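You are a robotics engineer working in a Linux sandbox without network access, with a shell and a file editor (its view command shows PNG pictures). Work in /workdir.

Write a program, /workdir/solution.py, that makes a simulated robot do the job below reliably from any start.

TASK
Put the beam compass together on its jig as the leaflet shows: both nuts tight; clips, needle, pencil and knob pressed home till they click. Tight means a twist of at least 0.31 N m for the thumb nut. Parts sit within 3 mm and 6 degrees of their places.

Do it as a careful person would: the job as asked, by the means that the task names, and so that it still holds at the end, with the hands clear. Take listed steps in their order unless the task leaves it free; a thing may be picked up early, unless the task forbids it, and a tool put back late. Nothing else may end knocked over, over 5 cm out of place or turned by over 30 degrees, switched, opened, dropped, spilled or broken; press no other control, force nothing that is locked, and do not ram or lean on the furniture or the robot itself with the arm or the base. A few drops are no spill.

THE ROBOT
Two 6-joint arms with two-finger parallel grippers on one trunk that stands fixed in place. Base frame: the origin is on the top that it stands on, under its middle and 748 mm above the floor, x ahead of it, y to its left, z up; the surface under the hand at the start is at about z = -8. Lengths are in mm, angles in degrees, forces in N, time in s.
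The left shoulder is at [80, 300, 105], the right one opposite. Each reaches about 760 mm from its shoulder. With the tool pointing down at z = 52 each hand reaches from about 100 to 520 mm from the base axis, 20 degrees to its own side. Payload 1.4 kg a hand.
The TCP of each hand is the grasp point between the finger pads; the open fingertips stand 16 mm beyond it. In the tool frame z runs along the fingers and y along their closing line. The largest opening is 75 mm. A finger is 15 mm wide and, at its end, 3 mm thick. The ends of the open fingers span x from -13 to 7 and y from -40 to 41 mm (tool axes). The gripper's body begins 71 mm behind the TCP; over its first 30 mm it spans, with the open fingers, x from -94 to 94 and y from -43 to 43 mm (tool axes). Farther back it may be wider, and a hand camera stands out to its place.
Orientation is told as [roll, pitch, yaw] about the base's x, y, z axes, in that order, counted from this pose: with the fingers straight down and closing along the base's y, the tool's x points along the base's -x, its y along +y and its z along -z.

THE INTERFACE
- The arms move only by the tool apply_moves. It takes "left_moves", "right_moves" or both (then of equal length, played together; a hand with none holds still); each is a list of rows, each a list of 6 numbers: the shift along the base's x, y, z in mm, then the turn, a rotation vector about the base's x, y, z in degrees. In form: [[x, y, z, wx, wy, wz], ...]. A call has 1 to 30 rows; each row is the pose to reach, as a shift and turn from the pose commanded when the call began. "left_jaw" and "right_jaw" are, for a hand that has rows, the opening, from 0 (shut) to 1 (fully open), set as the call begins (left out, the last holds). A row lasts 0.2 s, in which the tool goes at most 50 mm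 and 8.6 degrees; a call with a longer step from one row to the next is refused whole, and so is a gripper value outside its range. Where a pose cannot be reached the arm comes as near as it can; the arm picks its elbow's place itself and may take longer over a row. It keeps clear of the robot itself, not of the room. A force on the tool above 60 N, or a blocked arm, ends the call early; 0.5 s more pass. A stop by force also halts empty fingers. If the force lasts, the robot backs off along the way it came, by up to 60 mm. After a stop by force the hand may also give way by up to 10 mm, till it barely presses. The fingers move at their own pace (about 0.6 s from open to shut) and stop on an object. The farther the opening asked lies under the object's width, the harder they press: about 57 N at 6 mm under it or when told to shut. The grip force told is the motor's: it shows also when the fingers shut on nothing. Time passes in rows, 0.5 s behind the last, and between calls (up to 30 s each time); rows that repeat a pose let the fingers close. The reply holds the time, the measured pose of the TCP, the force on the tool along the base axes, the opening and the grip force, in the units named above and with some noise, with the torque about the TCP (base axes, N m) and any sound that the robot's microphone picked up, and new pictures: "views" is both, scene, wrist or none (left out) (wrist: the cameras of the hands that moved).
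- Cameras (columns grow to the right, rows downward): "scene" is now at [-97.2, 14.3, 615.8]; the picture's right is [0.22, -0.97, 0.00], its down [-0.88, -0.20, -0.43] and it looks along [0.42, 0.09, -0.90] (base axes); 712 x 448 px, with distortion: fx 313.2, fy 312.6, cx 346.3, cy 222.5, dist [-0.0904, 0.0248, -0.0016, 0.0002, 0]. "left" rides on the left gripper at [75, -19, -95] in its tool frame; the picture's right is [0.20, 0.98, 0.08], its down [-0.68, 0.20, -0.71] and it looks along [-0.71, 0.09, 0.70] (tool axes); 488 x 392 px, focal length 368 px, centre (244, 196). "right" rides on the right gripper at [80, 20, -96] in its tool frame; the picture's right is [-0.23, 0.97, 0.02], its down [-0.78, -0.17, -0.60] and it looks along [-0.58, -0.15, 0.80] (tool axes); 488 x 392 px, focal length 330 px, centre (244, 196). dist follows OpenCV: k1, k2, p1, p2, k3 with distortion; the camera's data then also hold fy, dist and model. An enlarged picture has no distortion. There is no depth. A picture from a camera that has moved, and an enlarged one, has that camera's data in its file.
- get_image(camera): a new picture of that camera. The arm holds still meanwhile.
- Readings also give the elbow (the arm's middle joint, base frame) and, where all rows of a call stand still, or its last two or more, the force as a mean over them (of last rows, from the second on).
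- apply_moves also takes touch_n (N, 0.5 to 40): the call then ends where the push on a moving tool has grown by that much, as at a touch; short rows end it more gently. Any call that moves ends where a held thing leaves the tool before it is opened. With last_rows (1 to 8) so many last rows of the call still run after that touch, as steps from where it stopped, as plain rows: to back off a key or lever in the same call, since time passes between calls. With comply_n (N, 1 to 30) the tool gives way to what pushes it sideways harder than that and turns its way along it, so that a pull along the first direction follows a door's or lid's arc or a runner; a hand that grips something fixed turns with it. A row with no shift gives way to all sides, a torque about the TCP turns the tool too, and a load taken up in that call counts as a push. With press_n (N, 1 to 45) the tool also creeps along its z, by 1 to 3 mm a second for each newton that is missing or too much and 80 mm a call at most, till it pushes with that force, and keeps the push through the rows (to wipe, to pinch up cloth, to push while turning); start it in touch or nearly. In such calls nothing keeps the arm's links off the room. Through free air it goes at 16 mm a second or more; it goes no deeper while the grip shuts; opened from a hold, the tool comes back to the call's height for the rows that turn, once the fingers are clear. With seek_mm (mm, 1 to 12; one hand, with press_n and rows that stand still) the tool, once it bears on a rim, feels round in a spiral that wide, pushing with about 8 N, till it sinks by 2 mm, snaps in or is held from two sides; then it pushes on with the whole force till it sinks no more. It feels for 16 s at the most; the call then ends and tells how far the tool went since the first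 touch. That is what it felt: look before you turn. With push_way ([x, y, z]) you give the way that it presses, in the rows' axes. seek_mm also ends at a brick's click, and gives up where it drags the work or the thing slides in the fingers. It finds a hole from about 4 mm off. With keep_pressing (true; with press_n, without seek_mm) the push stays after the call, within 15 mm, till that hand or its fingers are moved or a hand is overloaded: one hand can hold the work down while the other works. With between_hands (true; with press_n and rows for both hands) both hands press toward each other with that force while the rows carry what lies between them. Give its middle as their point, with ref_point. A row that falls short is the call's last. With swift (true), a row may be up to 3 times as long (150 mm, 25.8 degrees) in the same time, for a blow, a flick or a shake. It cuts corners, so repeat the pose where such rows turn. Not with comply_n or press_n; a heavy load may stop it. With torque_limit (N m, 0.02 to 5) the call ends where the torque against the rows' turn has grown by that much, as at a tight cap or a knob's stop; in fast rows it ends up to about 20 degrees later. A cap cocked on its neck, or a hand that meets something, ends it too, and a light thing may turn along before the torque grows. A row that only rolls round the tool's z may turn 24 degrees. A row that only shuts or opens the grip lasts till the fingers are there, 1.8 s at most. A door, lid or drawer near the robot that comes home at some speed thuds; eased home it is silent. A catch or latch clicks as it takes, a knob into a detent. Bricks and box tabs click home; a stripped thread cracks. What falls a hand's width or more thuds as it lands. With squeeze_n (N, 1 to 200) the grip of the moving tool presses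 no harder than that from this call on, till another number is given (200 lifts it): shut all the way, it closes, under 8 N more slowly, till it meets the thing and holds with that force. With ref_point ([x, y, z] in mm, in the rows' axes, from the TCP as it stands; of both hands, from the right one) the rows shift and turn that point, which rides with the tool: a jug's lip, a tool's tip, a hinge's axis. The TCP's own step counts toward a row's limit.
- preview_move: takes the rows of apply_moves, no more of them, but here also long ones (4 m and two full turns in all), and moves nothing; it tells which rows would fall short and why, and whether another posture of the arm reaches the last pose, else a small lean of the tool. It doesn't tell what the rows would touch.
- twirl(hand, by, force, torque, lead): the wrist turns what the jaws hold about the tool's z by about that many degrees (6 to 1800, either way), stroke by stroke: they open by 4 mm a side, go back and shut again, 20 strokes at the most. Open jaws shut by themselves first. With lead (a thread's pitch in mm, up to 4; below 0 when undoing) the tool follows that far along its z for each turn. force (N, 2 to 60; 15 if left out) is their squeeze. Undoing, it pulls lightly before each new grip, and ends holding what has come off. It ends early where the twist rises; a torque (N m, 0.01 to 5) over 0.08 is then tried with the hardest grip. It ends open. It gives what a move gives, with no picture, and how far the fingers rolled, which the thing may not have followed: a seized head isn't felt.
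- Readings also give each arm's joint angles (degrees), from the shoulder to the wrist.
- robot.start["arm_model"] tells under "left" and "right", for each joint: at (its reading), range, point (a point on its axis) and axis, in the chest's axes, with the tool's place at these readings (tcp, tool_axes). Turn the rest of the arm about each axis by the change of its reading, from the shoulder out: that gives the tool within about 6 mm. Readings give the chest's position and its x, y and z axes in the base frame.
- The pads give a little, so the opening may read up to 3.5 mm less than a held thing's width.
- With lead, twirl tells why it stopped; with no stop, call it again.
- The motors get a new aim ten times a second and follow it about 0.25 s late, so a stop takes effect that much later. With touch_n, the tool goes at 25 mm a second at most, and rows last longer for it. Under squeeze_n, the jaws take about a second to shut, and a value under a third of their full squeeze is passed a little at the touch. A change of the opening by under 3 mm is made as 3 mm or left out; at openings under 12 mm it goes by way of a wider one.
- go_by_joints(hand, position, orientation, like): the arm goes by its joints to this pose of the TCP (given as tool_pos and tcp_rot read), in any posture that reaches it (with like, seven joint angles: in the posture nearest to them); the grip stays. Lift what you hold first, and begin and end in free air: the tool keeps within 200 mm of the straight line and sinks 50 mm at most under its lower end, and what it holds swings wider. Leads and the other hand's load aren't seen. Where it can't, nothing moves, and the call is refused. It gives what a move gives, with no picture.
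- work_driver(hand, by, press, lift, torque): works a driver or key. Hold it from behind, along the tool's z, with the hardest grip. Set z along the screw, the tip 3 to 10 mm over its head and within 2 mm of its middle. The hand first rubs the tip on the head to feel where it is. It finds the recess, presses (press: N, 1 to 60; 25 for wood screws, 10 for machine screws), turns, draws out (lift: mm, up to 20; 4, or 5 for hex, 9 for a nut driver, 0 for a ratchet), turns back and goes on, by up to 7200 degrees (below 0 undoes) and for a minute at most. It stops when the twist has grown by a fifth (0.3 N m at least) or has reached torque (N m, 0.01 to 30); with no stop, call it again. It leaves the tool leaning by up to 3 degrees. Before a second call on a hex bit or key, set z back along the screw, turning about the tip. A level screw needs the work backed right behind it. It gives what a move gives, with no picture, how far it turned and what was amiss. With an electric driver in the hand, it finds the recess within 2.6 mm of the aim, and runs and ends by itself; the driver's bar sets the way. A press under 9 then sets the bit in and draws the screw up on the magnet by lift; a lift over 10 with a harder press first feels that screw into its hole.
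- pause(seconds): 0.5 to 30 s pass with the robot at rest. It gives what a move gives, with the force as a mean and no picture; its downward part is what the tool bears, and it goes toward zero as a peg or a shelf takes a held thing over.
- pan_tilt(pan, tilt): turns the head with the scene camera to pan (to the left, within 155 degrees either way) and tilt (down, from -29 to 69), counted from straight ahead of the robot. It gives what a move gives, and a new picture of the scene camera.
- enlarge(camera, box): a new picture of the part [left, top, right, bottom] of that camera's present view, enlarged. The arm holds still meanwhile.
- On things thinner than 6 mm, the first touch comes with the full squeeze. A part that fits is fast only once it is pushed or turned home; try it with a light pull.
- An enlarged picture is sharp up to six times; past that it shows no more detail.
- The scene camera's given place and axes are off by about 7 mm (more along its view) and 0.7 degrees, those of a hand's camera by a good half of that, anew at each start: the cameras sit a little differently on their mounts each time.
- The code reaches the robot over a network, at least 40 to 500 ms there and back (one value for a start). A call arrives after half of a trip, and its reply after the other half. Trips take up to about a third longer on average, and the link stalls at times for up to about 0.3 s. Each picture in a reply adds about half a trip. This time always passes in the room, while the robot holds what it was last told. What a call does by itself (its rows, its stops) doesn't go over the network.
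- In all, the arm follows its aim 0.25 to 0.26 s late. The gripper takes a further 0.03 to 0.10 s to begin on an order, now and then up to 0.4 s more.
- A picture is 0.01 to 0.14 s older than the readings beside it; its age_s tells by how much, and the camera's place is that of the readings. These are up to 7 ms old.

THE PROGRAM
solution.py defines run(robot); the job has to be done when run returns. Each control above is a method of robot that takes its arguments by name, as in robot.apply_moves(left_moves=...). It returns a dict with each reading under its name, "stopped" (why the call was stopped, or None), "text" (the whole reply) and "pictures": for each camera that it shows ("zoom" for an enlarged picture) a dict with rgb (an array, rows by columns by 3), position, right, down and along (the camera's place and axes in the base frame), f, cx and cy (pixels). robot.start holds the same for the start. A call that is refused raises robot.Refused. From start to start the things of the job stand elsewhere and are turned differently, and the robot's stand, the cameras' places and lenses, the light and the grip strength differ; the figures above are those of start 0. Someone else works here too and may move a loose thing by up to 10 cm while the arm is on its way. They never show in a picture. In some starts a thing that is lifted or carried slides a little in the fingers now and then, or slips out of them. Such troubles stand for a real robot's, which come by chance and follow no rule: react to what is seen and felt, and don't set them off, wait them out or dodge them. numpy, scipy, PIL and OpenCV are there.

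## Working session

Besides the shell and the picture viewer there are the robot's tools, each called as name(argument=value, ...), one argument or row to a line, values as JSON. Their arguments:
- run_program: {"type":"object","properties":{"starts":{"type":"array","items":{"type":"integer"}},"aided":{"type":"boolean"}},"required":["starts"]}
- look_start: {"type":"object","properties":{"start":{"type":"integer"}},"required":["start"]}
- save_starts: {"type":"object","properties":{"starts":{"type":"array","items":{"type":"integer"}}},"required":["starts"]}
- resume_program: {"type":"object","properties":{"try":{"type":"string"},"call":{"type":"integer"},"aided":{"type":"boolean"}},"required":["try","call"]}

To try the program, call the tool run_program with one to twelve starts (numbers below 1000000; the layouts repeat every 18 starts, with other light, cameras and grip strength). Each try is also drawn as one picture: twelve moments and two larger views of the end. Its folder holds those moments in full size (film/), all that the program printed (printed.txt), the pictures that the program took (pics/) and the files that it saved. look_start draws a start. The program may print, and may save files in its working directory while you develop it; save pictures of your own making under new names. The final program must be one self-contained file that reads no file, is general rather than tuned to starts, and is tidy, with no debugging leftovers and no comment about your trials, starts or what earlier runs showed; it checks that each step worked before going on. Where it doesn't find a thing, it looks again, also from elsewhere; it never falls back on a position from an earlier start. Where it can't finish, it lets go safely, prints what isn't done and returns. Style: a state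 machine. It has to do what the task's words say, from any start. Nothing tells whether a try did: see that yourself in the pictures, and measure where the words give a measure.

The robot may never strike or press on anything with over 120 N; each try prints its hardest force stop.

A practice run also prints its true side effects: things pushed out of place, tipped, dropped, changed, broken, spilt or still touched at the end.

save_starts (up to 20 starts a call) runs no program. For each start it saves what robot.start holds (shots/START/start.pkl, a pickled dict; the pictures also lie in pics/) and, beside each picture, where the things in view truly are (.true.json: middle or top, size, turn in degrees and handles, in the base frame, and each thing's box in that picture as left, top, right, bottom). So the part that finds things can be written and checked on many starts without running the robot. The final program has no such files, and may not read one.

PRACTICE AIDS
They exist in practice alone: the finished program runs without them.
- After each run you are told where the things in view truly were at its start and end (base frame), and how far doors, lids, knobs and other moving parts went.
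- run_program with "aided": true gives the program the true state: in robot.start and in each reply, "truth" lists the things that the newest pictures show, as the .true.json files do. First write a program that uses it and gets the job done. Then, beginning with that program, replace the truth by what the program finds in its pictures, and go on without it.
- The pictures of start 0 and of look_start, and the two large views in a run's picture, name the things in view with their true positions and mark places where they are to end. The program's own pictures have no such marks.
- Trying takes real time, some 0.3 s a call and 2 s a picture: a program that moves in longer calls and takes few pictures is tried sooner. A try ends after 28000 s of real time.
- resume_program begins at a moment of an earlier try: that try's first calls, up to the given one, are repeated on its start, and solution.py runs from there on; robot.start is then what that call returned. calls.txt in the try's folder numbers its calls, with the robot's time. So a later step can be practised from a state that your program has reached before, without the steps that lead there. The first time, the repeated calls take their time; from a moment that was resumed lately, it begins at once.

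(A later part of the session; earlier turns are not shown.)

```bash
cd /workdir && cat dev/lg.sh dev/rg.sh; grep -n "CHECKPOINT\|blocked\|TROUBLE" runs/049_start189/log.txt | tail -40
```

```text
#!/bin/bash
# lg.sh run pattern-to-drop
d=$(python3 -c "import sys;sys.path.insert(0,'/workdir/dev');from ov import rundir;print(rundir('$1'))"); grep -Ev "${2:-xxxx}" $d/log.txt | sed 's/\. / /g; s/\.\]/]/g; s/  */ /g; s/\[ /[/g; s/ \]/]/g; s/-0\([] ]\)/0\1/g' | cut -c1-${3:-170}
#!/bin/bash
# rg.sh run from to [drop] [width]
/workdir/dev/lg.sh $1 "${4:-nudge|CHECKP}" ${5:-120} | awk -v a=$2 -v b=$3 '$1>=a && $1<=b' | cut -d' ' -f1,3-
1343:1023 1718s CHECKPOINT choose_step clip 1 cpu 96
1352:1025 1718s CHECKPOINT choose_step clip 1 cpu 96
1373:1037 1730s CHECKPOINT brace clip 1 cpu 97
1391:1047 1749s CHECKPOINT press clip 1 cpu 98
1426:1077 1797s   CALL apply_moves {'swift': False} stopped in row 3 (right hand): the arm was blocked; the commanded pose is now the measured one
1427:1078 1798s TROUBLE press the right arm did not get there: stopped in row 3 (right hand): the arm was blocked; the commanded pose is now the measured one
1428:1078 1798s CHECKPOINT recover clip 1 cpu 99
1429:1086 1822s CHECKPOINT choose_step clip 1 cpu 99
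1438:1088 1822s CHECKPOINT choose_step clip 1 cpu 99
1459:1100 1834s CHECKPOINT brace clip 1 cpu 100
1477:1110 1852s CHECKPOINT press clip 1 cpu 101
1514:1143 1907s   CALL apply_moves {'swift': False} stopped in row 3 (right hand): the arm was blocked; the commanded pose is now the measured one
1515:1144 1908s TROUBLE press the right arm did not get there: stopped in row 3 (right hand): the arm was blocked; the commanded pose is now the measured one
1516:1144 1908s CHECKPOINT recover clip 1 cpu 102
1517:1153 1934s CHECKPOINT choose_step clip 1 cpu 102
1526:1155 1934s CHECKPOINT choose_step clip 1 cpu 102
1547:1167 1946s CHECKPOINT brace clip 1 cpu 104
1568:1179 1966s CHECKPOINT press clip 1 cpu 104
1598:1205 2010s   CALL apply_moves {'swift': False} stopped in row 3 (right hand): the arm was blocked; the commanded pose is now the measured one
1599:1206 2011s TROUBLE press the right arm did not get there: stopped in row 3 (right hand): the arm was blocked; the commanded pose is now the measured one
1600:1206 2011s CHECKPOINT recover clip 1 cpu 105
1601:1215 2036s CHECKPOINT choose_step clip 1 cpu 105
1610:1217 2036s CHECKPOINT choose_step clip 1 cpu 105
1631:1229 2048s CHECKPOINT brace clip 1 cpu 107
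1649:1239 2067s CHECKPOINT press clip 1 cpu 107
1687:1273 2122s   CALL apply_moves {'swift': False} stopped in row 3 (right hand): the arm was blocked; the commanded pose is now the measured one
1688:1274 2123s TROUBLE press the right arm did not get there: stopped in row 3 (right hand): the arm was blocked; the commanded pose is now the measured one
1689:1274 2123s CHECKPOINT recover clip 1 cpu 108
1690:1283 2148s CHECKPOINT choose_step clip 1 cpu 108
1699:1285 2148s CHECKPOINT choose_step clip 1 cpu 109
1720:1297 2160s CHECKPOINT brace clip 1 cpu 110
1741:1309 2181s CHECKPOINT press clip 1 cpu 111
1776:1339 2230s   CALL apply_moves {'swift': False} stopped in row 3 (right hand): the arm was blocked; the commanded pose is now the measured one
1777:1340 2231s TROUBLE press the right arm did not get there: stopped in row 3 (right hand): the arm was blocked; the commanded pose is now the measured one
1778:1340 2231s CHECKPOINT recover clip 1 cpu 111
1779:1349 2256s CHECKPOINT choose_step clip 1 cpu 112
1788:1351 2256s CHECKPOINT choose_step clip 1 cpu 112
1809:1363 2268s CHECKPOINT brace clip 1 cpu 113
1827:1373 2287s CHECKPOINT press clip 1 cpu 114
1828:1373 2287s TROUBLE press the right hand finds no grip on the clip 1
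```

```bash
cd /workdir && dev/rg.sh 049:189 990 1080 'nudge|CHECKP' 220; cat dev/full.py | head -80
```

```text
991 see right clip 1 True [0.59 e0.75 b0.75 c0.98 sh0.68 su7] [0.62 e0.76 b0.76 c0.98 sh0.68 su1] d 2.5mm 0.4deg
991 miss [-2.37 3.16 -2.37 0 -0.54 -0.01] F [-2.8 -6.9 -3.2]
993 see right clip 1 True [0.63 e0.76 b0.77 c0.99 sh0.77 su6] [0.67 e0.79 b0.79 c1.00 sh0.79 su1] d 1.6mm 0.3deg
993 miss [-2.38 0.5 -1.48 0.74 -0.58 -0.14] F [-1.4 -1.6 -1]
995 see right clip 1 True [0.64 e0.75 b0.75 c1.00 sh0.76 su0] [0.66 e0.77 b0.77 c1.00 sh0.76 su0] d 0.2mm 0.0deg
995 miss [-0.23 0.69 0.44 0.69 -0.35 -0.09] F [0 -1 -1.3]
995 aim 3 0.5
997 push l [0 0 -13] F [2 0 10] [-0.1 0.2 0] d [-0.4 -0.1 -1.2 0 0.2 0] False
998 push r [0 0 -6] F [0 0 5] [0.1 0 0] d [-0.4 -1.2 -1.9 -0.4 0.2 -0.1] False
999 push l [0 0 -15] F [0 -1 12] [0 0.1 0] d [0 -0.1 -0.4 0 0.1 0] False
1000 push r [0 0 -9] F [2 1 9] [0 0 0] d [0.1 -0.5 -1.4 -0.2 0 -0.1] False
1001 push l [0 0 -16] F [1 0 14] [0.1 0.1 0] d [0 -0.2 -0.1 -0.1 0 0] False
1002 push r [0 0 -12] F [0 -1 12] [0.1 -0.1 0] d [-0.9 -1.7 -2.1 -0.4 0.2 0] False
1003 push l [0 0 -18] F [1 0 16] [-0.1 0 0] d [0 0 -0.1 0 0 0] False
1004 push r [0 0 -15] F [2 3 16] [0 -0.1 0] d [-0.2 -0.4 -1.1 -0.1 0.1 0] False
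1005 push l [0 0 -19] F [2 0 17] [-0.1 0.1 0] d [-0.1 0 -0.2 0 0 0] False
1006 push r [0 0 -18] F [2 4 21] [0.1 -0.1 0] d [-1 -0.7 -3.4 -0.2 0 0] False
1007 push l [0 -1 -21] F [2 0 19] [0 0.1 0] d [0.1 0 -0.2 0 0 0] False
1008 push r [0 0 -21] F [-2 -4 20] [0.3 -0.2 0] d [-0.2 -0.5 -1.4 0.1 0 0] False
1009 push l [0 -1 -22] F [0 0 20] [-0.1 0 0] d [0 0 -0.2 0 0 0] False
1010 push r [0 0 -24] F [1 3 25] [0.2 -0.2 0] d [0 -0.2 -3.1 -0.3 0.2 0] False
1011 push l [0 -1 -24] F [-1 1 22] [-0.1 0 0] d [-0.4 -0.1 -0.8 0 0.2 0] False
1012 push r [0 0 -27] F [2 5 29] [0.2 -0.1 -0.1] d [-0.1 -0.9 -4.1 -0.3 0 0] False
1013 push l [0 -1 -25] F [0 0 22] [-0.1 0 0] d [-1.1 -0.2 -1.5 -0.1 0.3 0] False
1014 CALL apply_moves {'swift': False} stopped in row 3 (right hand): the arm was blocked; the commanded pose is now the measured one
1015 TROUBLE press the right arm did not get there: stopped in row 3 (right hand): the arm was blocked; the commanded pose is now the measured one
1024 see scene jig True [0.84 e0.86 b0.87 c0.95 sh0.23 su1] d 0.0mm 0.0deg
1024 see scene needle head True [0.76 e0.79 b0.80 c0.96 sh0.47 su4] d 0.2mm 0.4deg
1024 see scene nut 1 True [0.87 e0.88 b0.88 c0.98 sh0.93 su1] d 0.3mm 1.8deg
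1024 tipped [0 0.2 0.1 -0.6 0.1 0]
1025 see scene jig True [0.87 e0.90 b0.90 c0.94 sh0.34 su0] d 0.0mm 0.0deg
1025 see scene pencil head True [0.77 e0.80 b0.82 c0.92 sh0.47 su3] d 0.1mm 0.5deg
1025 see scene nut 2 True [0.80 e0.86 b0.90 c0.82 sh0.93 su1] d 0.6mm 1.4deg
1025 tipped [0.2 -0.1 0.4 0.1 0.2 0]
1026 see scene jig True [0.88 e0.90 b0.90 c0.96 sh0.64 su1] d 0.0mm 0.0deg
1027 see scene beam board True [0.91 e0.93 b0.94 c0.94 sh0.91 su0] d 0.3mm 0.0deg
1028 see scene head board True [0.75 e0.76 b0.76 c1.00 sh0.85 su2] d 0.6mm 0.1deg
1029 see scene clip 1 True [0.81 e0.82 b0.83 c0.99 sh0.79 su4] d 2.0mm 0.2deg
1034 see left jig True [0.88 e0.89 b0.89 c0.97 sh0.29 su0] d 0.5mm 0.1deg
1034 see left pencil head True [0.88 e0.88 b0.88 c1.00 sh0.36 su2] d 0.2mm 0.1deg
1034 see left pad 2 True [0.54 e0.59 b0.61 c0.80 sh0.15 su0] [0.64 e0.77 b0.83 c0.58 sh0.05 su1] d 0.1mm 0.0deg
1034 see left nut 2 True [0.81 e0.85 b0.90 c0.89 sh0.96 su1] d 0.7mm 0.5deg
1034 see left knob True [0.88 e0.89 b0.89 c0.99 sh1.00 su1] d 1.0mm 0.5deg
1034 see left beam True [0.79 e0.84 b0.86 c0.86 sh0.14 su2] d 0.2mm 0.1deg
1035 exam left clip 1 0.79 [339 219 80] up [0 0 1]
1035 see left clip 1 True [0.79 e0.79 b0.79 c1.00 sh0.87 su0] d 0.1mm 0.0deg
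1035 PLAN clip 1 left insert cost 1.4 open 35 lean 2/0 cpu 1.2
1036 see left jig True [0.84 e0.85 b0.85 c1.00 sh0.14 su2] d 0.4mm 0.1deg
1036 see left beam True [0.87 e0.92 b0.93 c0.87 sh0.07 su2] d 0.4mm 0.2deg
1036 see left clip 1 True [0.83 e0.83 b0.83 c1.00 sh0.87 su1] d 0.4mm 1.4deg
1037 see scene jig True [0.90 e0.92 b0.92 c0.96 sh0.31 su0] d 0.0mm 0.0deg
1037 see scene beam True [0.66 e0.80 b0.85 c0.58 sh0.38 su1] d 0.2mm 0.1deg
1037 see scene clip 1 True [0.84 e0.85 b0.85 c1.00 sh0.83 su1] d 0.9mm 0.3deg
1037 VERIFY clip 1 [-0.2 -0.1 1.4 0.4 0.1 1.1]
1041 see left jig True [0.85 e0.87 b0.88 c0.95 sh0.33 su0] d 0.4mm 0.1deg
1041 see left needle head True [0.85 e0.87 b0.88 c0.96 sh0.21 su0] d 0.2mm 0.3deg
1041 see left pencil head True [0.76 e0.76 b0.76 c1.00 sh0.30 su0] d 0.0mm 0.1deg
1041 see left pad 1 None d 0.0mm 0.0deg
1041 see left pad 2 True [0.61 e0.61 b0.61 c1.00 sh0.23 su0] [0.62 e0.62 b0.62 c1.00 sh0.23 su0] d 0.1mm 0.0deg
1041 see left nut 1 True [0.86 e0.88 b0.90 c0.95 sh0.92 su1] d 0.5mm 0.9deg
1041 see left nut 2 True [0.87 e0.90 b0.94 c0.92 sh0.72 su0] d 0.2mm 0.3deg
1041 see left clip 1 None d 0.0mm 0.0deg
1041 see left knob True [0.86 e0.86 b0.86 c1.00 sh1.00 su0] d 0.9mm 0.0deg
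1042 see left beam True [0.95 e0.95 b0.95 c1.00 sh0.30 su1] d 0.1mm 0.1deg
1044 see left beam True [0.82 e0.94 b0.98 c0.69 sh0.30 su1] d 0.5mm 0.1deg
1044 miss [0.26 1.53 -1.89 -0.32 0.13 0.11] F [2.1 0.2 -0.8]
1044 aim 1 0.9
1046 see left beam True [0.82 e0.94 b0.98 c0.68 sh0.29 su1] d 0.2mm 0.1deg
1046 miss [-0.48 1.09 0.64 -0.11 0.03 0.28] F [0.7 1.3 -0.2]
1046 aim 1 0.7
1047 PLAN clip 1 left insert cost 18.8 open 26 lean 15/0 cpu 0.5
1051 see right jig True [0.83 e0.86 b0.87 c0.93 sh0.32 su2] d 1.5mm 0.1deg
1051 see right pencil head True [0.80 e0.82 b0.82 c0.99 sh0.40 su3] d 0.5mm 0.3deg
1051 see right pad 2 True [0.86 e0.86 b0.86 c1.00 sh0.25 su0] d 0.1mm 0.2deg
1051 see right nut 2 True [0.84 e0.85 b0.85 c1.00 sh0.91 su4] d 0.3mm 0.5deg
1051 see right knob None d 0.0mm 0.0deg
1051 see right beam None [0.46 e0.72 b0.81 c0.11 sh0.15 su2] [0.46 e0.72 b0.82 c0.10 sh0.15 su0] d 0.0mm 0.0deg
1052 see right clip 1 True [0.64 e0.75 b0.75 c1.00 sh0.83 su10] [0.72 e0.82 b0.82 c1.00 sh0.83 su3] d 1.4mm 2.5deg
1054 see right clip 1 True [0.64 e0.76 b0.76 c0.99 sh0.74 su6] [0.68 e0.80 b0.80 c1.00 sh0.75 su2] d 1.3mm 0.9deg
1054 miss [-0.25 2.66 -2.09 -0.02 0.1 0.02] F [5 6.2 1.1]
1056 see right clip 1 True [0.66 e0.77 b0.77 c1.00 sh0.71 su1] [0.68 e0.79 b0.79 c0.99 sh0.72 su0] d 0.4mm 0.3deg
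1056 miss [-2.13 0.86 -1.91 0.5 -0.26 -0.15] F [-0.1 -1.3 -2.9]
1058 see right clip 1 True [0.68 e0.78 b0.78 c0.99 sh0.70 su1] d 0.1mm 0.1deg
1058 miss [-1.79 0.88 -1.59 0.52 -0.21 -0.18] F [-0.3 -0.5 -2.2]
1058 aim 3 0.9
1060 see right clip 1 True [0.60 e0.75 b0.77 c0.96 sh0.69 su1] [0.63 e0.78 b0.79 c0.96 sh0.69 su1] d 0.7mm 0.1deg
1060 miss [0.15 0.01 0.95 0.2 -0.01 -0.26] F [-0.7 -1.8 -0.6]
1060 aim 1 0.9
1062 push l [0 0 -13] F [0 0 11] [-0.1 0.2 0] d [-0.4 -0.1 -1 0 0.2 0] False
1063 push r [0 0 -6] F [1 2 6] [0.1 0 0] d [-0.3 -1 -1.8 -0.4 0.1 -0.1] False
1064 push l [0 0 -15] F [0 -1 13] [0 0.1 0] d [0 0 -0.3 0 0 0] False
1065 push r [0 0 -9] F [1 2 8] [0.1 0 0] d [-0.1 -0.6 -1.6 -0.3 0.1 -0.1] False
1066 push l [0 0 -16] F [2 -1 14] [0 0 0] d [0 0 -0.1 0 0 0] False
1067 push r [0 0 -12] F [2 3 16] [0.1 -0.1 0] d [-0.7 -1.3 -2.6 -0.3 0.2 0] False
1068 push l [0 0 -18] F [0 1 15] [-0.2 0.1 0] d [0 0 -0.4 0 0.1 0] False
1069 push r [0 0 -15] F [0 0 15] [0.2 -0.1 0] d [0.1 -0.4 -0.9 -0.1 0 -0.1] False
1070 push l [0 0 -19] F [1 0 18] [-0.1 0.1 0.1] d [0 -0.2 -0.1 -0.1 0 0] False
1071 push r [0 0 -18] F [1 3 20] [0.2 -0.1 -0.1] d [-0.8 -1.5 -3.3 -0.4 0.2 0] False
1072 push l [0 0 -21] F [-2 1 18] [0 0 0] d [-0.3 0 -0.3 0 0.1 0] False
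1073 push r [0 0 -21] F [-1 0 21] [0.3 -0.2 -0.1] d [-0.4 -0.8 -2.6 -0.2 0 0.1] False
1074 push l [0 -1 -22] F [-1 0 20] [-0.1 0 0] d [-0.1 0 -0.1 0 0 0] False
1075 push r [0 0 -24] F [3 4 25] [0.2 -0.1 -0.1] d [-0.2 -0.6 -5.5 -0.2 0.1 0] False
1076 push l [0 -1 -24] F [-1 1 22] [-0.1 0 0] d [-0.5 -0.1 -1.1 0 0.2 0] False
1077 CALL apply_moves {'swift': False} stopped in row 3 (right hand): the arm was blocked; the commanded pose is now the measured one
1078 TROUBLE press the right arm did not get there: stopped in row 3 (right hand): the arm was blocked; the commanded pose is now the measured one
def main(robot):
    global QUIET
    Job(robot).run(); QUIET=False
```

```bash
cd /workdir && cat src/h_planner.py src/i_assembly.py
```

```text
# --------------------------------------------------------------------------- choosing a grasp

PITCHES = np.arange(-180, 180, 7.5)
SKEWS = list(itertools.product((0, -18, 18), (0, -15, 15, -30, 30, -42, 42), (0, 3.5)))
RELEASE_TILTS = (0, -8, 8, -15, 15)
STOPOVER_SPOTS = [(x, -44, 21.8) for x in (-120, 0, 120)] + [(x, 100, 0) for x in (-110, 0, 110)] + [(0, -125, 0)]
STOPOVER_COST = 6
KEPT_OFF_THE_FEET = (((-38, 0, -80), 137), ((80, 0, -120), 85))
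PRESSING_SAG = 6
STRETCHED_ELBOW = -35
UNSURVEYED = Shape([box((150, 400), 300, (0, 60), "paper")], spacing=100)


@dataclass
class Move:
    """A hand takes a thing, with its tool at a pose that counts from the thing, and brings it to the target.

    There it does what the ending names, after which the thing has the pose of the place."""
    hand: str
    tool: np.ndarray
    width: float
    opening: float
    standoff: float
    cost: float
    target: np.ndarray = None
    place: np.ndarray = None
    ending: str = "insert"


@dataclass
class Options:
    """Tool poses, by variant and grip, for taking or giving a thing at one place, with the costs for each hand.

    splays: how much wider the thing is in each variant, where the jaws come at it askew."""
    tools: np.ndarray
    costs: np.ndarray
    splays: np.ndarray
    leeway: np.ndarray
    spares: tuple = (20, 13, 8)
    neighbours: list = None
    openings: dict = field(default_factory=dict)

    def __post_init__(self):
        self.least = self.costs.min(axis=1)

    def charge(self, index, costs):
        self.costs[index] = costs
        self.least = self.costs.min(axis=1)


@lru_cache
def grips_of(kind, scale):
    """Tool poses in the thing's frame; of each the width between the fingers, the way back that clears it, and its flaw."""
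    found = []
    for grip, side, pitch in itertools.product(kind.grips, (-1, 1), PITCHES):
        along = rotation(grip.axis * pitch) @ (-Z if abs(grip.axis[2]) < 0.5 else Y)
        depth = grip.reach * scale - FINGERTIP - 2.5 * abs(math.sin(pitch * math.pi / 90))
        tool = frame(np.array(grip.point) * scale + along * depth,
                     np.c_[np.cross(side * grip.axis, along), side * grip.axis, along])
        inside = carry(inverse(tool), thinned(kind.shape.points, 200) * scale)
        standoff = FINGERTIP - inside[np.abs(inside[:, 0]) < 25, 2].min()
        if standoff < 55:
            found.append((tool, grip.width * scale, standoff + 6, grip.flaw))
    return [np.array(column) for column in zip(*found)]


def cheapest_route(taking, giving, toll):
    """The cost of up to four moves, and (role, hand, place, grip) of both ends of each; role 0 takes, 1 gives.

    Costs go by hand, place and grip. Place 0 is the start for taking and the goal for giving."""
    onward, levels = np.r_[0, np.full(giving.shape[1] - 1, np.inf)], []
    for _ in range(4):
        holding = giving + onward[:, None]
        lying = taking + holding.min(axis=1, keepdims=True)
        onward, levels = np.r_[0, lying.min(axis=(0, 2))[1:] + toll], [(lying, holding), *levels]
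    total, place, route = lying[:, 0].min(), 0, []
    for lying, holding in levels:
        side, grip = np.unravel_index(lying[:, place].argmin(), lying[:, place].shape)
        route.append((0, side, place, grip))
        place = holding[side, :, grip].argmin()
        route.append((1, side, place, grip))
        if place == 0:
            break
    return total, route


class Planner:
    """Finds grasps on one thing that bring it to a goal, if need be by way of stopovers or of the other hand."""

    def __init__(self, room, thing, lift=0, shunned=()):
        self.room, self.belief, self.thing, self.lift, self.shunned = room, room.belief, thing, lift, shunned
        self.pose, self.twins = self.belief.pose(thing), twins_of(thing.kind, self.belief.scale)
        self.grips, self.widths, self.standoffs, self.flaws = grips_of(thing.kind, round(self.belief.scale, 2))
        self.present = np.zeros(len(self.grips), bool)
        self.obstacles = room.obstacles(None, [thing], with_arm=False)
        for board in (each for each in self.belief.located() if each.kind.fittings):
            middle = self.belief.pose(board)[:3, 3]
            beyond = frame(middle, Z * math.copysign(90, middle[1] - room.table()[1, 3]))
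            if UNSURVEYED.clearance(carry(inverse(beyond), room.eyes.corners(thing))).min() > 35:
                self.obstacles.append((UNSURVEYED, beyond, 1))

    def add_present_grip(self):
        grip = inverse(self.thing.pose)
        like = np.abs(self.twins[:, None] @ self.grips - grip)[..., :3].sum(axis=(2, 3)).min(axis=0).argmin()
        self.grips, self.present = np.vstack([self.grips, [grip]]), np.r_[self.present, True]
        self.widths, self.standoffs = (np.r_[each, each[like]] for each in (self.widths, self.standoffs))
        self.flaws = np.r_[self.flaws, 0]

    def strain(self, hand, tools, grips):
        """A cost of each tool pose, endless unless the arm also reaches it lifted and drawn back."""
        poses = np.array([tools] * 3)
        poses[1, :, 2, 3] += self.lift
        poses[2, :, :3, 3] -= tools[:, :3, 2] * self.standoffs[grips, None]
        joints, margins = self.belief.joints_to_reach(hand, poses)
        margin = (margins - np.maximum(STRETCHED_ELBOW - joints[..., 2], 0) / 6).min(axis=0)
        lean = np.degrees(np.arccos(np.clip(-tools[:, 2, 2], -1, 1)))
        cost = np.minimum(lean / 25, 2) * lean / 25 + (np.maximum(14 - margin, 0) / 7) ** 2
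        cost += (joints[0, :, 5] / 100) ** 2 + (joints[0, :, 4] / 45) ** 4
        cost += ((self.grips[grips] @ (0, 0, FINGERTIP, 1))[:, 0] / 25) ** 2 + self.flaws[grips]
        cost += 12 * np.maximum(tools[:, 2] @ self.room.eyes.mount[hand][:, 2] + 0.35, 0)
        for foot, (point, radius) in itertools.product(ARM_FOOT.values(), KEPT_OFF_THE_FEET):
            room = np.linalg.norm((tools[:, :3] @ (*point, 1) - foot)[:, :2], axis=1) - radius
            cost += np.where(room > 0, (np.maximum(24 - room, 0) / 7) ** 2, np.inf)
        for failed_hand, failed in self.shunned:
            cost += (failed_hand == hand) * 8 * np.exp(-np.sum((joints[0] - failed) ** 2, axis=1) / 25 ** 2)
        return np.where(margin > 3 * ~self.present[grips], cost, np.inf)

    def options(self, poses, extras=0, skews=SKEWS[:1], leeway=0.1, **limits):
        """The options where the thing has one of these poses. A skewed grip is turned and drawn back at the tips."""
        skewed = np.array([frame(Z * (13 - back), (lean, 0, roll)) @ frame(-Z * 13) for lean, roll, back in skews])
        tools = (poses[:, None] @ self.grips @ skewed[:, None, None]).reshape(-1, len(self.grips), 4, 4)
        extras = (np.square(skews) @ (0.008, 0.004, 0.14))[:, None] + extras + np.zeros(len(poses))
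        upright = -tools[..., 2, 2] > np.where(tools[..., 2, 3] < 50, 0.55, -0.15)
        costs, (variants, grips) = np.full((2, *upright.shape), np.inf), np.nonzero(upright)
        for cost, hand in zip(costs, HANDS):
            cost[upright] = self.strain(hand, tools[upright], grips) + extras.flat[variants]
        splays = np.repeat([min(abs(roll) / 4, 7) for _, roll, _ in skews], len(poses))
        return Options(tools, costs, splays, np.maximum(leeway, 3.5 * self.present), **limits)

    def weigh_crowding(self, options, side):
        """Adds the nearness of other things to one hand's costs, with the best opening for each option.

        A wide leeway holds only for the end of the way in."""
        hand, costs = HANDS[side], options.costs[side]
        index = np.nonzero(costs < max(32, costs.min() + 15))
        joints, widths = self.belief.joints_to_reach(hand, options.tools[index])[0], self.widths[index[1]]
        leeway, best, openings = options.leeway[index[1]], np.full(len(joints), np.inf), np.zeros(len(joints))

        def gaps_with(jaws, hopeful, back=0):
            gaps = np.full(len(joints), -100.0)
            for some in (hopeful[k:k + 200] for k in range(0, len(hopeful), 200)):
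                probes = self.room.hand_probes(hand, jaws[some]) - (0, 0, back, 0)
                gaps[some] = self.room.gaps(hand, joints[some], probes, self.obstacles, 5)
            return gaps

        gaps = shut = gaps_with(widths, np.arange(len(joints)))
        for spare in options.spares[::-1]:
            jaws = widths + options.splays[index[0]] + spare
            gaps = np.minimum(gaps_with(jaws, np.flatnonzero(0.5 - gaps < leeway)), shut)
            cost = np.minimum((np.maximum(5 - gaps, 0) / 2.5) ** 2, 4) + (options.spares[0] - spare) / 10
            cost += np.where(0.5 - gaps < leeway, 8 * np.maximum(0.5 - gaps, 0) / leeway, np.inf)
            deep = np.flatnonzero((gaps < -1.5) & (cost < best))
            cost[deep[gaps_with(jaws, deep, 15)[deep] < -1.5]] = np.inf
            best, openings = np.minimum(cost, best), np.where(cost < best, jaws, openings)
        if len(joints):
            best += 5 * (self.room.sight(hand, joints, options.tools[index][:, :3] @ (0, 0, 12, 1), self.obstacles) < 0)
        if options.neighbours and len(joints):
            gaps = self.room.gaps(hand, joints, self.room.hand_probes(hand, openings), options.neighbours, 28)
            best += (np.maximum(28 - gaps, 0) / 14) ** 3
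        crowding, options.openings[side] = np.full(costs.shape, np.inf), np.zeros(costs.shape)
        crowding[index], options.openings[side][index] = best, openings
        options.charge(side, costs + crowding)

    def move(self, options, side, grip, *rest):
        variant = options.costs[side, :, grip].argmin()
        return Move(HANDS[side], inverse(self.pose) @ options.tools[variant, grip], self.widths[grip],
                    options.openings[side][variant, grip], self.standoffs[grip], *rest)

    def free_spots(self):
        """Poses in which the thing can stand on the jig's base or on the table by it, and whether that is the dark base."""
        kind, scale, jig = self.thing.kind, self.belief.scale, self.room.table()
        ups = (self.pose @ self.twins)[:, 2, :3] * kind.stubby
        rests = [(turn, span) for turn, span in kind.rests if turn in kind.stands or max(ups @ rotation(turn)[2]) > 0.9]
        for spot, (turn, span) in itertools.product(np.array(STOPOVER_SPOTS), rests):
            for yaw in range(0, span, 30):
                pose = jig @ kind.resting(turn, yaw, spot * scale, scale)
                points = carry(pose, thinned(kind.shape.points, 100) * scale)
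                if self.room.distances(points + 9 * Z, self.obstacles, 9).min() > 8:
                    yield pose, spot[2] > 0

    def stopovers(self):
        """(pose, ending, options to take, options to give). A stubby thing rights itself when let go at a tilt."""
        kind, corners = self.thing.kind, self.thing.kind.shape.corners * self.belief.scale
        for pose, dark in self.free_spots():
            giving = taking = self.options(pose @ self.twins, dark * kind.stubby)
            if kind.stubby and pose[2, 2] > 0.9:
                poses = np.vstack([pose @ self.twins @ frame(turn=Y * tilt) for tilt in RELEASE_TILTS])
                poses[:, 2, 3] -= (corners @ poses[:, 2, :3].T).min(axis=0)
                giving = self.options(poses, np.repeat(np.abs(RELEASE_TILTS) / 8, len(self.twins)), spares=(11,))
            yield pose, "set_down", taking, giving

    def handovers(self):
        """Stopovers in the air, where the hands lean away from each other. Only the beam has room for both."""
        for ahead, yaw, roll in itertools.product((300, 360) * (self.thing.kind is BEAM), (-20, 0, 20), (-45, 45)):
            pose = frame((ahead, 0, 190), Z * yaw) @ frame(turn=X * roll)
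            giving, taking = self.options(pose @ self.twins), self.options(pose @ self.twins)
            for options, side in ((giving, int(roll < 0)), (taking, int(roll > 0))):
                options.charge(1 - side, np.inf)
                options.charge((side, options.tools[..., 1, 2] * (2 * side - 1) < 0.5), np.inf)
            yield pose, "hand_over", taking, giving

    def search(self, places, toll, reachable):
        """The first move of the cheapest route, or None. Crowding is weighed only where a route leads."""
        poses, endings, *roles = zip(*places)
        while True:
            total, route = cheapest_route(*(np.stack([each.least for each in role], axis=1) for role in roles), toll)
            if total == np.inf:
                return None
            ends = [(roles[role][place], side, grip) for role, side, place, grip in route]
            unweighed = [(options, side) for options, side, _ in ends if side not in options.openings]
            if unweighed:
                self.weigh_crowding(*unweighed[0])
                continue
            for options, side, grip in ends[int(self.present[ends[0][2]]):2]:
                variant = options.costs[side, :, grip].argmin()
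                if not reachable(HANDS[side], options.tools[variant, grip]):
                    options.charge((side, variant, grip), np.inf)
                    break
            else:
                move, place = self.move(*ends[0], total), route[1][2]
                move.target = options.tools[variant, grip] @ inverse(move.tool)
                move.place, move.ending = poses[place], endings[place]
                return move

    def first_move(self, goal, screwed, leeway, stops, reachable, giver=None):
        """How to begin bringing the thing to its goal, or None.

        The leeway allows for doubt about where it lies. A giver holds the thing out for the other hand."""
        holder = self.thing.carrier if self.thing.carrier in HANDS and not giver else None
        if holder:
            self.add_present_grip()

        def start(skews):
            options = self.options(self.pose @ self.twins, 0, skews, leeway=leeway)
            if holder:
                options.charge(..., np.inf)
                options.charge((HANDS.index(holder), 0, -1), 0)
                options.openings = dict.fromkeys((0, 1), np.zeros(options.costs.shape[1:]))
            if giver:
                options.charge(HANDS.index(giver), np.inf)
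                options.neighbours = [(shape, pose, 1) for shape, pose in self.room.eyes.body(giver)]
            return options

        end = self.options(goal @ self.twins, spares=(9,))
        if screwed:
            end.charge((..., np.abs(end.tools[..., 2, 0] + 0.19) > np.where(self.present, 0.33, 0.2)), np.inf)
            end.charge(..., end.costs + 10 * np.isinf(end.costs).mean(axis=1, keepdims=True) - 6)
        toll = STOPOVER_COST * (1 + stops)
        move = self.search([(goal, "insert", start(SKEWS[:1]), end)], toll, reachable)
        if move is None or move.cost > toll + 3:
            first = goal, "insert", start(SKEWS if self.thing.kind.stubby and not holder else SKEWS[:1]), end
            move = self.search([first, *self.stopovers(), *self.handovers()], toll, reachable)
        return move

    def sliding_move(self, goal, reachable):
        """A move that takes the thing to the goal's spot without turning the hand, or None."""
        here, there = (self.options(frame(pose[:3, 3], self.pose[:3, :3]) @ self.twins) for pose in (self.pose, goal))
        here.charge(..., here.costs + there.costs)
        return self.search([(goal, "slide", here, here)], 0, reachable)

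    def pushing_grips(self, hand, neighbours=(), spares=(20, 13)):
        """Clearly different grips on the seated thing, the best for pushing down first, well off the neighbours."""
        self.pose = moved(self.belief.pose(self.thing), -Z * PRESSING_SAG)
        options, side = self.options(self.pose @ self.twins, spares=spares, neighbours=neighbours), HANDS.index(hand)
        frames = link_frames(hand, self.belief.joints_to_reach(hand, options.tools)[0])
        levers = np.cross(joint_axes(frames), frames[..., 6:, :3, 3] - frames[..., :6, :3, 3])[..., 3:5, 2]
        options.charge(side, options.costs[side] + np.sum((levers / 85) ** 4, axis=-1))
        self.weigh_crowding(options, side)
        moves = []
        while len(moves) < 6 and options.least[side].min() < np.inf:
            moves.append(self.move(options, side, options.least[side].argmin(), options.least[side].min()))
            alike = np.sum(options.tools[..., :3, :3] * (self.pose @ moves[-1].tool)[:3, :3], axis=(2, 3)) > 2.88
            options.charge((side, alike), np.inf)
        if not moves:
            raise Trouble(f"the {hand} hand finds no grip on the {self.thing.name}")
        return moves


# --------------------------------------------------------------------------- the assembly

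@dataclass
class Step:
    """A part goes down onto its seat on the base.

    depth: how far above the seat it first may touch. entry: how far it then sinks without force.
    play: the misses along x and y, and about x, y and z, that still let it enter.
    taper: the length of its point, which enters easily.
    """
    part: str
    base: str
    seat: tuple
    depth: float
    entry: float
    play: tuple
    fastening: str = "place"
    taper: float = 0

    @property
    def presser(self):
        return HANDS[self.base == "pencil head" or self.seat[0] > 0]

    @property
    def rest(self):
        return self.depth - self.entry

    @property
    def lift(self):
        return max(self.depth + 9, 17)


BOARD_SLIDE = 80
HEADS = ("needle head", "pencil head")
STEPS = [
    Step("needle head", "jig", (-75, 0, 56.2), 7, 7, (0.3, 0.3, 2, 2, 0.8)),
    Step("pencil head", "jig", (75, 0, 56.2), 7, 7, (0.3, 0.3, 2, 2, 0.8)),
    Step("beam", "jig", (0, 0, 77.7), 33.5, 33.5, (1.5, 0.2, 2, 0.8, 0.12)),
    Step("pad 1", "needle head", (0, 0, 37.5), 17.5, 17.5, (0.5, 0.22, 2, 2, 1)),
    Step("pad 2", "pencil head", (0, 0, 37.5), 17.5, 17.5, (0.5, 0.22, 2, 2, 1)),
    Step("nut 1", "needle head", (0, 0, 45.2), 9.8, 2, (0.5, 0.5, 2, 2, 90), "screw"),
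    Step("nut 2", "pencil head", (0, 0, 45.2), 9.8, 2, (0.5, 0.5, 2, 2, 90), "screw"),
    Step("clip 1", "beam", (112, 0, 1.55), 10.2, 8, (0.35, 0.4, 2, 2, 1.2), "press"),
    Step("clip 2", "beam", (-112, 0, 1.55), 10.2, 8, (0.35, 0.4, 2, 2, 1.2), "press"),
    Step("needle", "needle head", (0, -30.1, -31.3), 52.8, 50, (0.8, 0.8, 1.5, 1.5, 90), "press", 18.8),
    Step("pencil", "pencil head", (0, -30.1, -31.3), 52.8, 50, (0.8, 0.8, 1.5, 1.5, 90), "press", 18.8),
    Step("knob", "needle", (0, 0, 96.7), 11.9, 9, (0.5, 0.5, 2, 2, 90), "press"),
]


class Assembly:
    """Knows where each part belongs, and looks how far it is from there."""

    def __init__(self, things, belief, eyes):
        self.things, self.belief, self.eyes = things, belief, eyes
        self.jig, self.board = things["jig"], things["beam board"]

    def spot(self, thing, base):
        return (inverse(self.belief.pose(base)) @ self.belief.pose(thing))[:3, 3] / self.belief.scale

    def standing_pins(self):
        """Where on the beam board the needle and the pencil stand, as far as they do."""
        pins = [pin for pin in self.belief.located() if pin.kind.crown and pin.carrier is None and self.board.located]
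        return {pin.name: self.spot(pin, self.board) for pin in pins if self.belief.pose(pin)[2, 2] > 0.95}

    def precautions(self):
        """Steps that put the needle and the pencil into the board's holders, if they stand free on their points."""
        tips = self.standing_pins()
        pairs = min((sorted((length((tips[name] - seat)[:2]), name, seat) for name, seat in zip(tips, seats))
                     for seats in itertools.permutations(HOLDER_SEATS)))
        return [Step(name, self.board.name, seat, 52, 52, (0.7, 0.7, 1.5, 1.5, 90), "stow", 18.8)
                for apart, name, seat in pairs if apart > 6]

    def with_room(self, todo):
        """If the board's holders hem the next part in, adds steps that slide it away by a pin, and back before the pins go."""
        part, first_pin = self.spot(self.things[todo[0].part], self.board), np.argmax([step.taper for step in todo])
        for name, tip in sorted(self.standing_pins().items(), key=lambda item: abs(item[1][0])):
            to_part, *to_holders = (length((tip - spot)[:2]) for spot in (part, *HOLDER_SEATS))
            if to_part < 75 and min(to_holders) < 6 and first_pin:
                to_jig = (inverse(self.belief.pose(self.jig)) @ self.belief.pose(self.board))[:3, :3]
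                home, away = self.spot(self.things[name], self.jig), to_jig @ unit(-tip * (1, 1, 0)) * BOARD_SLIDE
                out, back = (Step(name, "jig", tuple(seat), 0, 0, (), "slide") for seat in (home + away, home))
                return [out, *todo[:first_pin], back, *todo[first_pin:]]
        return todo

    def follow_board(self, shift):
        """Moves the board and what is on it by so much in the belief, and looks where they have got to."""
        belief, top = self.belief, self.board.kind.shape.solids[0]
        riders = [thing for thing in belief.located() if thing.kind.grips and thing.carrier is None
                  and np.all(np.abs(self.spot(thing, self.board)[:2]) < top.half[:2])]
        for thing in riders:
            belief.put(thing, inverse(belief.pose(self.board)) @ belief.pose(thing), spread(2, 3), self.board)
        belief.put(self.board, moved(belief.pose(self.board), shift), spread((8, 4, 2), (0.3, 0.3, 4)))
        self.eyes.look("scene", [self.board], border=40)
        for thing in riders:
            belief.hand_over(thing, None)

    def seat(self, step):
        """Where the step's part belongs, by where its base is now."""
        belief, base, jig = self.belief, self.things[step.base], self.belief.pose(self.jig)
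        mouth = nearest_twin(base.kind, belief.pose(base), jig, belief.scale)
        mouth = mouth @ frame((step.seat + Z * step.depth) * belief.scale)
        pose = moved(mouth, turn=turn_onto(mouth[:3, 2], jig[:3, 2])) @ frame(-Z * step.depth * belief.scale)
        if step.part == "beam":
            first, second = (carry(inverse(pose) @ belief.pose(self.things[name]), 50 * Z * belief.scale)
                             for name in HEADS)
            pose = pose @ frame(Y * (first + second) / 2, turn_onto(X, (second - first) * (1, 1, 0)))
        return pose

    def offset(self, step):
        """Shift and turn of the step's part from its seat, in the seat's axes."""
        part, seat, nose = self.things[step.part], self.seat(step), frame(Z * step.taper)
        pose = nearest_twin(part.kind, self.belief.pose(part), seat, self.belief.scale)
        return step_between(nose, inverse(seat) @ pose @ nose)

    def height(self, step):
        return self.offset(step)[2]

    def entered(self, step):
        offset = self.offset(step)
        return length(offset[:2]) < 3.5 and -5 < offset[2] < step.depth * self.belief.scale and length(offset[3:]) < 12

    def seated(self, step, slack=1):
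        offset = self.offset(step) / slack
        return length(offset[:3]) < 2.5 and length(offset[3:]) < 5.5

    def tipped(self):
        """Looks whether the compass has tipped forward onto its points, which takes the nuts along."""
        shifts = []
        for step in (each for each in STEPS if each.fastening == "screw"):
            self.expect(step)
            self.belief.loosen(self.things[step.part], spread((0, 5, 1), (6, 0, 0)))
            self.watch(step, "scene")
            shifts.append(self.offset(step) @ (0, -1, 0, 1, 0, 0))
            self.expect(step)
        return np.mean(shifts) > 4.5

    def nose(self, step):
        """The middle of the part's underside or, if it has a point, of that point's root."""
        return carry(self.seat(step), self.offset(step)[:3] + Z * step.taper)

    def tool_for(self, step, height):
        """The tool pose that holds the step's part so high above its seat."""
        part, seat = self.things[step.part], self.seat(step) @ frame(Z * height)
        pose = nearest_twin(part.kind, self.belief.pose(part), seat, self.belief.scale)
        return seat @ inverse(pose) @ self.belief.pose(part.carrier)

    def expect(self, step, height=0):
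        """Supposes that the part sits so high above its seat."""
        part, pose = self.things[step.part], self.seat(step) @ frame(Z * height)
        doubt = spread((0.5, 0.5, 1), min(2, 60 / part.kind.shape.radius))
        self.belief.put(part, inverse(self.belief.pose(self.jig)) @ pose, doubt, self.jig)

    def unsettle(self):
        """Allows for what a touch does to the jig and the parts that sit loosely on it."""
        self.belief.loosen(self.jig, spread((0.2, 0.2, 0), (0, 0, 0.07)))
        for thing in self.belief.located():
            if thing.carrier is self.jig:
                self.belief.stir(thing, (0.25, 0.25, 0.05), min(0.7, 25 / thing.kind.shape.radius))

    def watch(self, step, *cameras):
        """Looks at the step's part together with what it goes onto. Tells of the part what Eyes.observe does."""
        part = self.things[step.part]
        points = np.vstack([self.eyes.corners(part), carry(self.seat(step), circle(20, step.depth - 15))])
        names = dict.fromkeys(["jig", *(HEADS if step.part == "beam" else ()), step.base, step.part])
        things = [self.things[name] for name in names]
        verdicts = [self.eyes.look(camera, things, points, 12)[-1] for camera in cameras]
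        return max((verdict for verdict in verdicts if verdict is not None), default=None)
```

```bash
cd /workdir && ls runs/049_start189 runs/049_start189/film; sed -n 1,5p runs/049_start189/calls.txt | cut -c1-300; grep -n "^101[0-4]" runs/049_start189/calls.txt | cut -c1-500; cat exp/br2.py; cat dev/off.py; wc dev/*.py
```

```text
runs/049_start189:
calls.txt
ck
film
film.png
lags.txt
log.txt
ov
pics
printed.txt
solution.py

runs/049_start189/film:
00_0s.png
01_57s.png
02_183s.png
03_362s.png
04_592s.png
05_816s.png
06_914s.png
07_1171s.png
08_1443s.png
09_1696s.png
10_2089s.png
11_2290s.png
1 0.9 s go_by_joints
2 7.3 s apply_moves
3 8.4 s go_by_joints
4 13.9 s apply_moves
5 15.6 s pan_tilt
1010:1010 1686.8 s apply_moves
1011:1011 1688.4 s apply_moves
1012:1012 1689.9 s apply_moves
1013:1013 1691.4 s apply_moves
1014:1014 1693.4 s apply_moves
exec(open('/workdir/dev/off.py').read())
for a in sys.argv[1:]:
    r,c=a.split('@'); J=load(r,int(c))
    for h in HANDS: J.belief.read_joints(h,PARKED[h])
    print(a,'jig',J.belief.pose(J.jig)[:3,3].round(),J.belief.scale)
    for s in STEPS:
        J.assembly.expect(s)
        if s.fastening!='press': continue
        t=J.things[s.part]
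        for h in HANDS:
            try: ms=Planner(J.room,t).pushing_grips(h)
            except Trouble as e: print(' ',e); continue
            for m in ms[:2]:
                T=J.belief.pose(t)@m.tool; q,mg=J.belief.joints_to_reach(h,T); arm=J.hands[h].arm
                print(' ',s.part,h,round(m.cost,1),q.round(),round(float(mg),1),'lean',round(angle_between(T[:3,2],-Z)),'windup/30N',(-30*Z@arm.windup(q)).round())
# exec this: loads src and harness, gives load(run,call)
import glob,os,sys,types
os.chdir('/workdir/tmp')
for f in sorted(glob.glob('/workdir/src/*.py'))+['/workdir/dev/harness.py']: exec(compile(open(f).read(),f,'exec'))
sys.path.insert(0,'/workdir/dev'); from ov import rundir
def load(run,call):
    J=restore(f'{rundir(run)}/ck/{call}.pkl',None); return J
def picfile(r,n):
    d=rundir(r); C=[int(l.split()[0]) for l in open(d+'/calls.txt') if 'enlarge' in l]; P=sorted(int(f.split('_')[0]) for f in os.listdir(d+'/pics') if f.endswith('zoom.png'))
    return f'{d}/pics/{P[C.index(n)-len(C)]:03d}_zoom' if n in C else None
def picture(J,r,n,cam):
    import json
    f=picfile(r,n)
    if not f: return None
    d=json.load(open(f+'.json')); d['rgb']=cv2.imread(f+'.png')[...,::-1].copy()
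    if cam!='scene' and length(np.array(d['position'])-(J.link.tool(cam)@J.eyes.mount[cam])[:3,3])>3: return None
    return Picture(cam,d,J.eyes.white[cam],camera_pose(d) if cam=='scene' else J.eyes.mount[cam])
def at(r,n,cam):
    """The job from the last checkpoint, with the hand put where picture n was taken."""
    import json
    J=load(r,max(c for c in(int(f[:-4]) for f in os.listdir(rundir(r)+'/ck')) if c<=max(n,0)) if n>60 else sorted(int(f[:-4]) for f in os.listdir(rundir(r)+'/ck'))[1]); f=picfile(r,n)
    d=json.load(open(f+'.json')); d['rgb']=cv2.imread(f+'.png')[...,::-1].copy()
    for h in HANDS: J.belief.read_joints(h,joints_for(h,camera_pose(d)@inverse(J.eyes.mount[h]))[0] if h==cam else PARKED[h])
    return J,Picture(cam,d,J.eyes.white[cam],camera_pose(d) if cam=='scene' else J.eyes.mount[cam])
    9    30   393 dev/ed.py
    3     6    68 dev/full.py
  131   549  8847 dev/harness.py
   24   133  1621 dev/off.py
   11    70   949 dev/ov.py
    9    49   804 dev/ov2.py
    3    23   192 dev/res.py
    3    14   177 dev/res2.py
   24   117  1265 dev/t_press.py
   14    31   892 dev/t_self.py
   18    74  1369 dev/x1.py
   10    27   814 dev/x2.py
    9    32   477 dev/x3.py
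   15    59   955 dev/x4.py
   13    49   940 dev/x5.py
   18    63  1556 dev/x6.py
   19    79  1668 dev/x7.py
    6    16   360 dev/x8.py
  339  1421 23347 total
```

```bash
cd /workdir && for r in 182 183 184 186 188 191 193 194 196; do echo == $r; dev/lg.sh 049:$r 'nudge' 140 | grep -E "push r|push l|CHECKPOINT press|TROUBLE press" | awk '/CHECKPOINT press/{print last; print $0; next} /TROUBLE/{print; next} {if ($0 ~ /True$/ && !seen[$1]) {if (prev !~ /True$/) last=$0}; prev=$0} END{print last}' | cut -c1-130; done
```

```text
== 182

645 1101s CHECKPOINT press clip 1 cpu 71
692 1168s TROUBLE press the clip 1 did not click

730 1231s CHECKPOINT press clip 1 cpu 76
756 1267s push r [0 0 -21] F [-2 2 19] [0.1 0.3 0] d [-1.3 -0.5 -2.9 -0.1 0.4 0.1] True
862 1434s CHECKPOINT press clip 2 cpu 97
884 1465s push l [0 0 -21] F [-1 0 20] [-0.2 0.1 0] d [-0.6 0.4 -1.8 0.2 0.3 0] True
961 1584s CHECKPOINT press needle cpu 103
980 1614s push l [0 0 -9] F [-1 1 7] [-0.1 -0.2 0] d [-0.5 0 -1.6 0.2 0.3 0] True
1052 1732s CHECKPOINT press pencil cpu 107
1086 1783s push l [11 -9 -28] F [-9 6 26] [0.3 0.4 -0.1] d [0.3 0.2 -0.2 0 -0.1 0.1] True
1167 1914s CHECKPOINT press knob cpu 126
1189 1944s push l [0 0 -18] F [0 -1 16] [0 0 0.1] d [-0.4 0.3 -1.4 0.2 0.3 0] True
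== 183

671 960s CHECKPOINT press clip 1 cpu 79
722 1023s TROUBLE press the clip 1 did not click

840 1191s CHECKPOINT press clip 1 cpu 92
860 1216s push r [0 0 -15] F [1 1 16] [0.2 0 0] d [-1 -0.8 -1.6 -0.2 0.2 0] True
961 1358s CHECKPOINT press clip 2 cpu 107
991 1388s push l [0 0 -15] F [1 0 14] [-0.2 -0.1 0] d [-0.5 0.8 -1.3 0.3 0.1 0] True
1062 1486s CHECKPOINT press needle cpu 112
1083 1515s push l [0 0 -15] F [1 -1 16] [0 -0.2 -0.1] d [-0.3 0.6 -1 0.2 0.1 0] True
1152 1627s CHECKPOINT press pencil cpu 117
1171 1655s push r [0 0 -12] F [0 0 10] [0 -0.2 0.1] d [-0.4 -0.2 -1.8 -0.1 0.2 0] True
1289 1824s CHECKPOINT press knob cpu 138
1319 1863s push l [0 0 -33] F [0 -1 34] [-0.4 -0.4 -0.1] d [-0.9 0.4 -1.8 0 0.1 0] True
== 184

702 1035s CHECKPOINT press clip 1 cpu 75
736 1076s push r [0 0 -36] F [0 0 38] [0.4 -0.2 0] d [0 -0.8 -1.2 -0.2 0 0] True
860 1233s CHECKPOINT press clip 2 cpu 94
894 1275s push l [0 0 -39] F [2 0 40] [-0.7 -0.1 -0.1] d [-0.9 0.6 -1.2 0.2 0.2 0] True
970 1376s CHECKPOINT press needle cpu 98
1000 1414s push l [0 0 -33] F [-1 -1 33] [0.2 -0.5 0] d [-0.1 0.1 -0.8 0 0 0] True
1071 1511s CHECKPOINT press pencil cpu 104
1100 1552s push r [0 0 -30] F [0 3 32] [0 -0.7 0] d [-0.3 -0.7 -0.9 -0.2 0.1 0] True
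1177 1668s CHECKPOINT press knob cpu 115
1195 1691s push l [0 0 -12] F [-1 -1 12] [-0.1 -0.1 0] d [-0.1 0.2 -1.6 0.2 0.2 -0.1] True
== 186

704 1246s CHECKPOINT press clip 1 cpu 65
722 1274s push r [0 0 -15] F [1 0 12] [0.2 -0.1 0] d [-0.8 -0.3 -1.5 -0.3 0.3 0.1] True
838 1481s CHECKPOINT press clip 2 cpu 93
854 1507s push l [0 0 -12] F [2 2 10] [-0.2 0 0] d [0.5 0.4 -1.2 0.2 0.1 0] True
922 1626s CHECKPOINT press needle cpu 98
951 1669s push l [0 0 -30] F [2 -1 32] [0 -0.7 0] d [-0.5 0.4 -1 0.1 0.1 0] True
1024 1787s CHECKPOINT press pencil cpu 104
1059 1835s push r [0 0 -33] F [-1 2 34] [0 -0.7 -0.1] d [-0.9 -0.7 -1.4 -0.2 0.2 0.2] True
1155 2003s CHECKPOINT press knob cpu 122
1177 2036s push r [6 5 -19] F [-4 -4 19] [0.4 0.2 0.2] d [0.4 -0.2 -0.1 -0.1 -0.1 0.1] True
== 188

750 1360s CHECKPOINT press clip 1 cpu 79
770 1394s push r [0 0 -15] F [1 0 15] [0.1 0.1 0] d [-0.4 -0.6 -1.5 -0.2 0.1 0] True
1195 2145s CHECKPOINT press clip 2 cpu 207
1209 2169s push l [0 0 -9] F [-1 1 7] [-0.2 0 0.1] d [-0.1 0.4 -1.6 0.3 0.3 0] True
1284 2301s CHECKPOINT press needle cpu 211
1315 2355s push l [0 0 -33] F [0 -2 34] [0.4 -0.6 0.1] d [-1.4 -0.3 -1.9 -0.1 0.5 -0.1] True
1389 2492s CHECKPOINT press pencil cpu 217
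1414 2535s push r [0 0 -18] F [1 1 18] [-0.1 -0.3 0] d [-0.7 0 -1.4 0 0.2 0.1] True
1498 2700s CHECKPOINT press knob cpu 233
1528 2748s push l [0 0 -30] F [1 -2 32] [0 -0.3 0.1] d [-0.4 -0.1 -1.2 0 0.1 0] True
== 191

693 1162s CHECKPOINT press clip 1 cpu 76
705 1181s push r [0 0 -6] F [0 2 3] [0.1 0 0] d [-0.3 -0.5 -1.6 -0.3 0.2 0] True
1045 1814s CHECKPOINT press clip 2 cpu 225
1061 1837s push l [0 0 -9] F [0 0 6] [-0.1 0 0] d [0.2 0.3 -1.1 0.1 0 0] True
1158 1994s CHECKPOINT press needle cpu 232
1170 2013s push l [0 0 -6] F [0 0 4] [-0.2 -0.1 0] d [-0.4 -0.1 -1.8 0.2 0.4 -0.1] True
1305 2230s CHECKPOINT press pencil cpu 249
1322 2261s push r [0 0 -12] F [1 1 11] [-0.1 -0.1 0] d [-0.4 0.1 -1.3 0 0.2 0] True
1401 2387s CHECKPOINT press knob cpu 268
1435 2435s push l [0 0 -39] F [0 -1 38] [0.1 -0.2 0] d [-0.7 -0.2 -0.8 0 0.2 -0.1] True
== 193

747 1142s CHECKPOINT press clip 1 cpu 74
782 1188s TROUBLE press the right arm did not get there: stopped in row 3 (right hand): the arm was blocked; the commanded pose is

818 1244s CHECKPOINT press clip 1 cpu 77
835 1266s push r [0 0 -12] F [0 0 10] [0.2 -0.2 0] d [-0.2 -0.2 -1.5 -0.2 0.2 0] True
937 1419s CHECKPOINT press clip 2 cpu 91
959 1449s push l [0 0 -15] F [1 0 12] [-0.1 0.1 0] d [0.2 0.5 -1.3 0.2 0.1 0] True
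1031 1552s CHECKPOINT press needle cpu 96
1055 1585s push l [0 0 -24] F [0 -1 24] [0.1 -0.5 0] d [-1.7 0.5 -3.9 0.2 0.6 -0.1] True
1129 1695s CHECKPOINT press pencil cpu 101
1152 1730s push r [0 0 -15] F [2 3 17] [0 -0.2 0] d [-0.7 0.1 -1.4 -0.1 0.1 0.1] True
1243 1890s CHECKPOINT press knob cpu 125
1273 1929s push l [0 0 -27] F [2 0 27] [-0.1 -0.2 0] d [-0.2 0.1 -2 0 0.1 0] True
== 194

705 1401s CHECKPOINT press clip 1 cpu 87
739 1455s push r [0 0 -36] F [2 3 36] [0.2 -0.1 0] d [-0.4 0.2 -1 0 0 0.1] True
== 196

703 1300s CHECKPOINT press clip 1 cpu 76
723 1334s push r [0 0 -18] F [0 0 16] [0.1 0 0] d [0.1 -0.3 -1.1 -0.1 0.1 0] True
825 1516s CHECKPOINT press clip 2 cpu 91
849 1552s push l [0 0 -12] F [-1 0 10] [-0.2 -0.1 0.1] d [0.3 0.5 -1.4 0.3 0 0.1] True
923 1685s CHECKPOINT press needle cpu 97
955 1739s push r [8 11 -25] F [-7 -8 23] [-0.5 0.2 0] d [0.4 0.1 0 0 -0.1 0] True
1034 1876s CHECKPOINT press pencil cpu 103
1054 1910s push r [0 0 -18] F [1 0 16] [0.1 -0.3 0] d [-0.4 -0.2 -1.2 -0.1 0.3 0] True
1137 2050s CHECKPOINT press knob cpu 122
1154 2077s push l [0 0 -12] F [1 -3 13] [0 -0.1 0] d [-0.1 0.4 -1.4 0.3 0.1 -0.1] True
```

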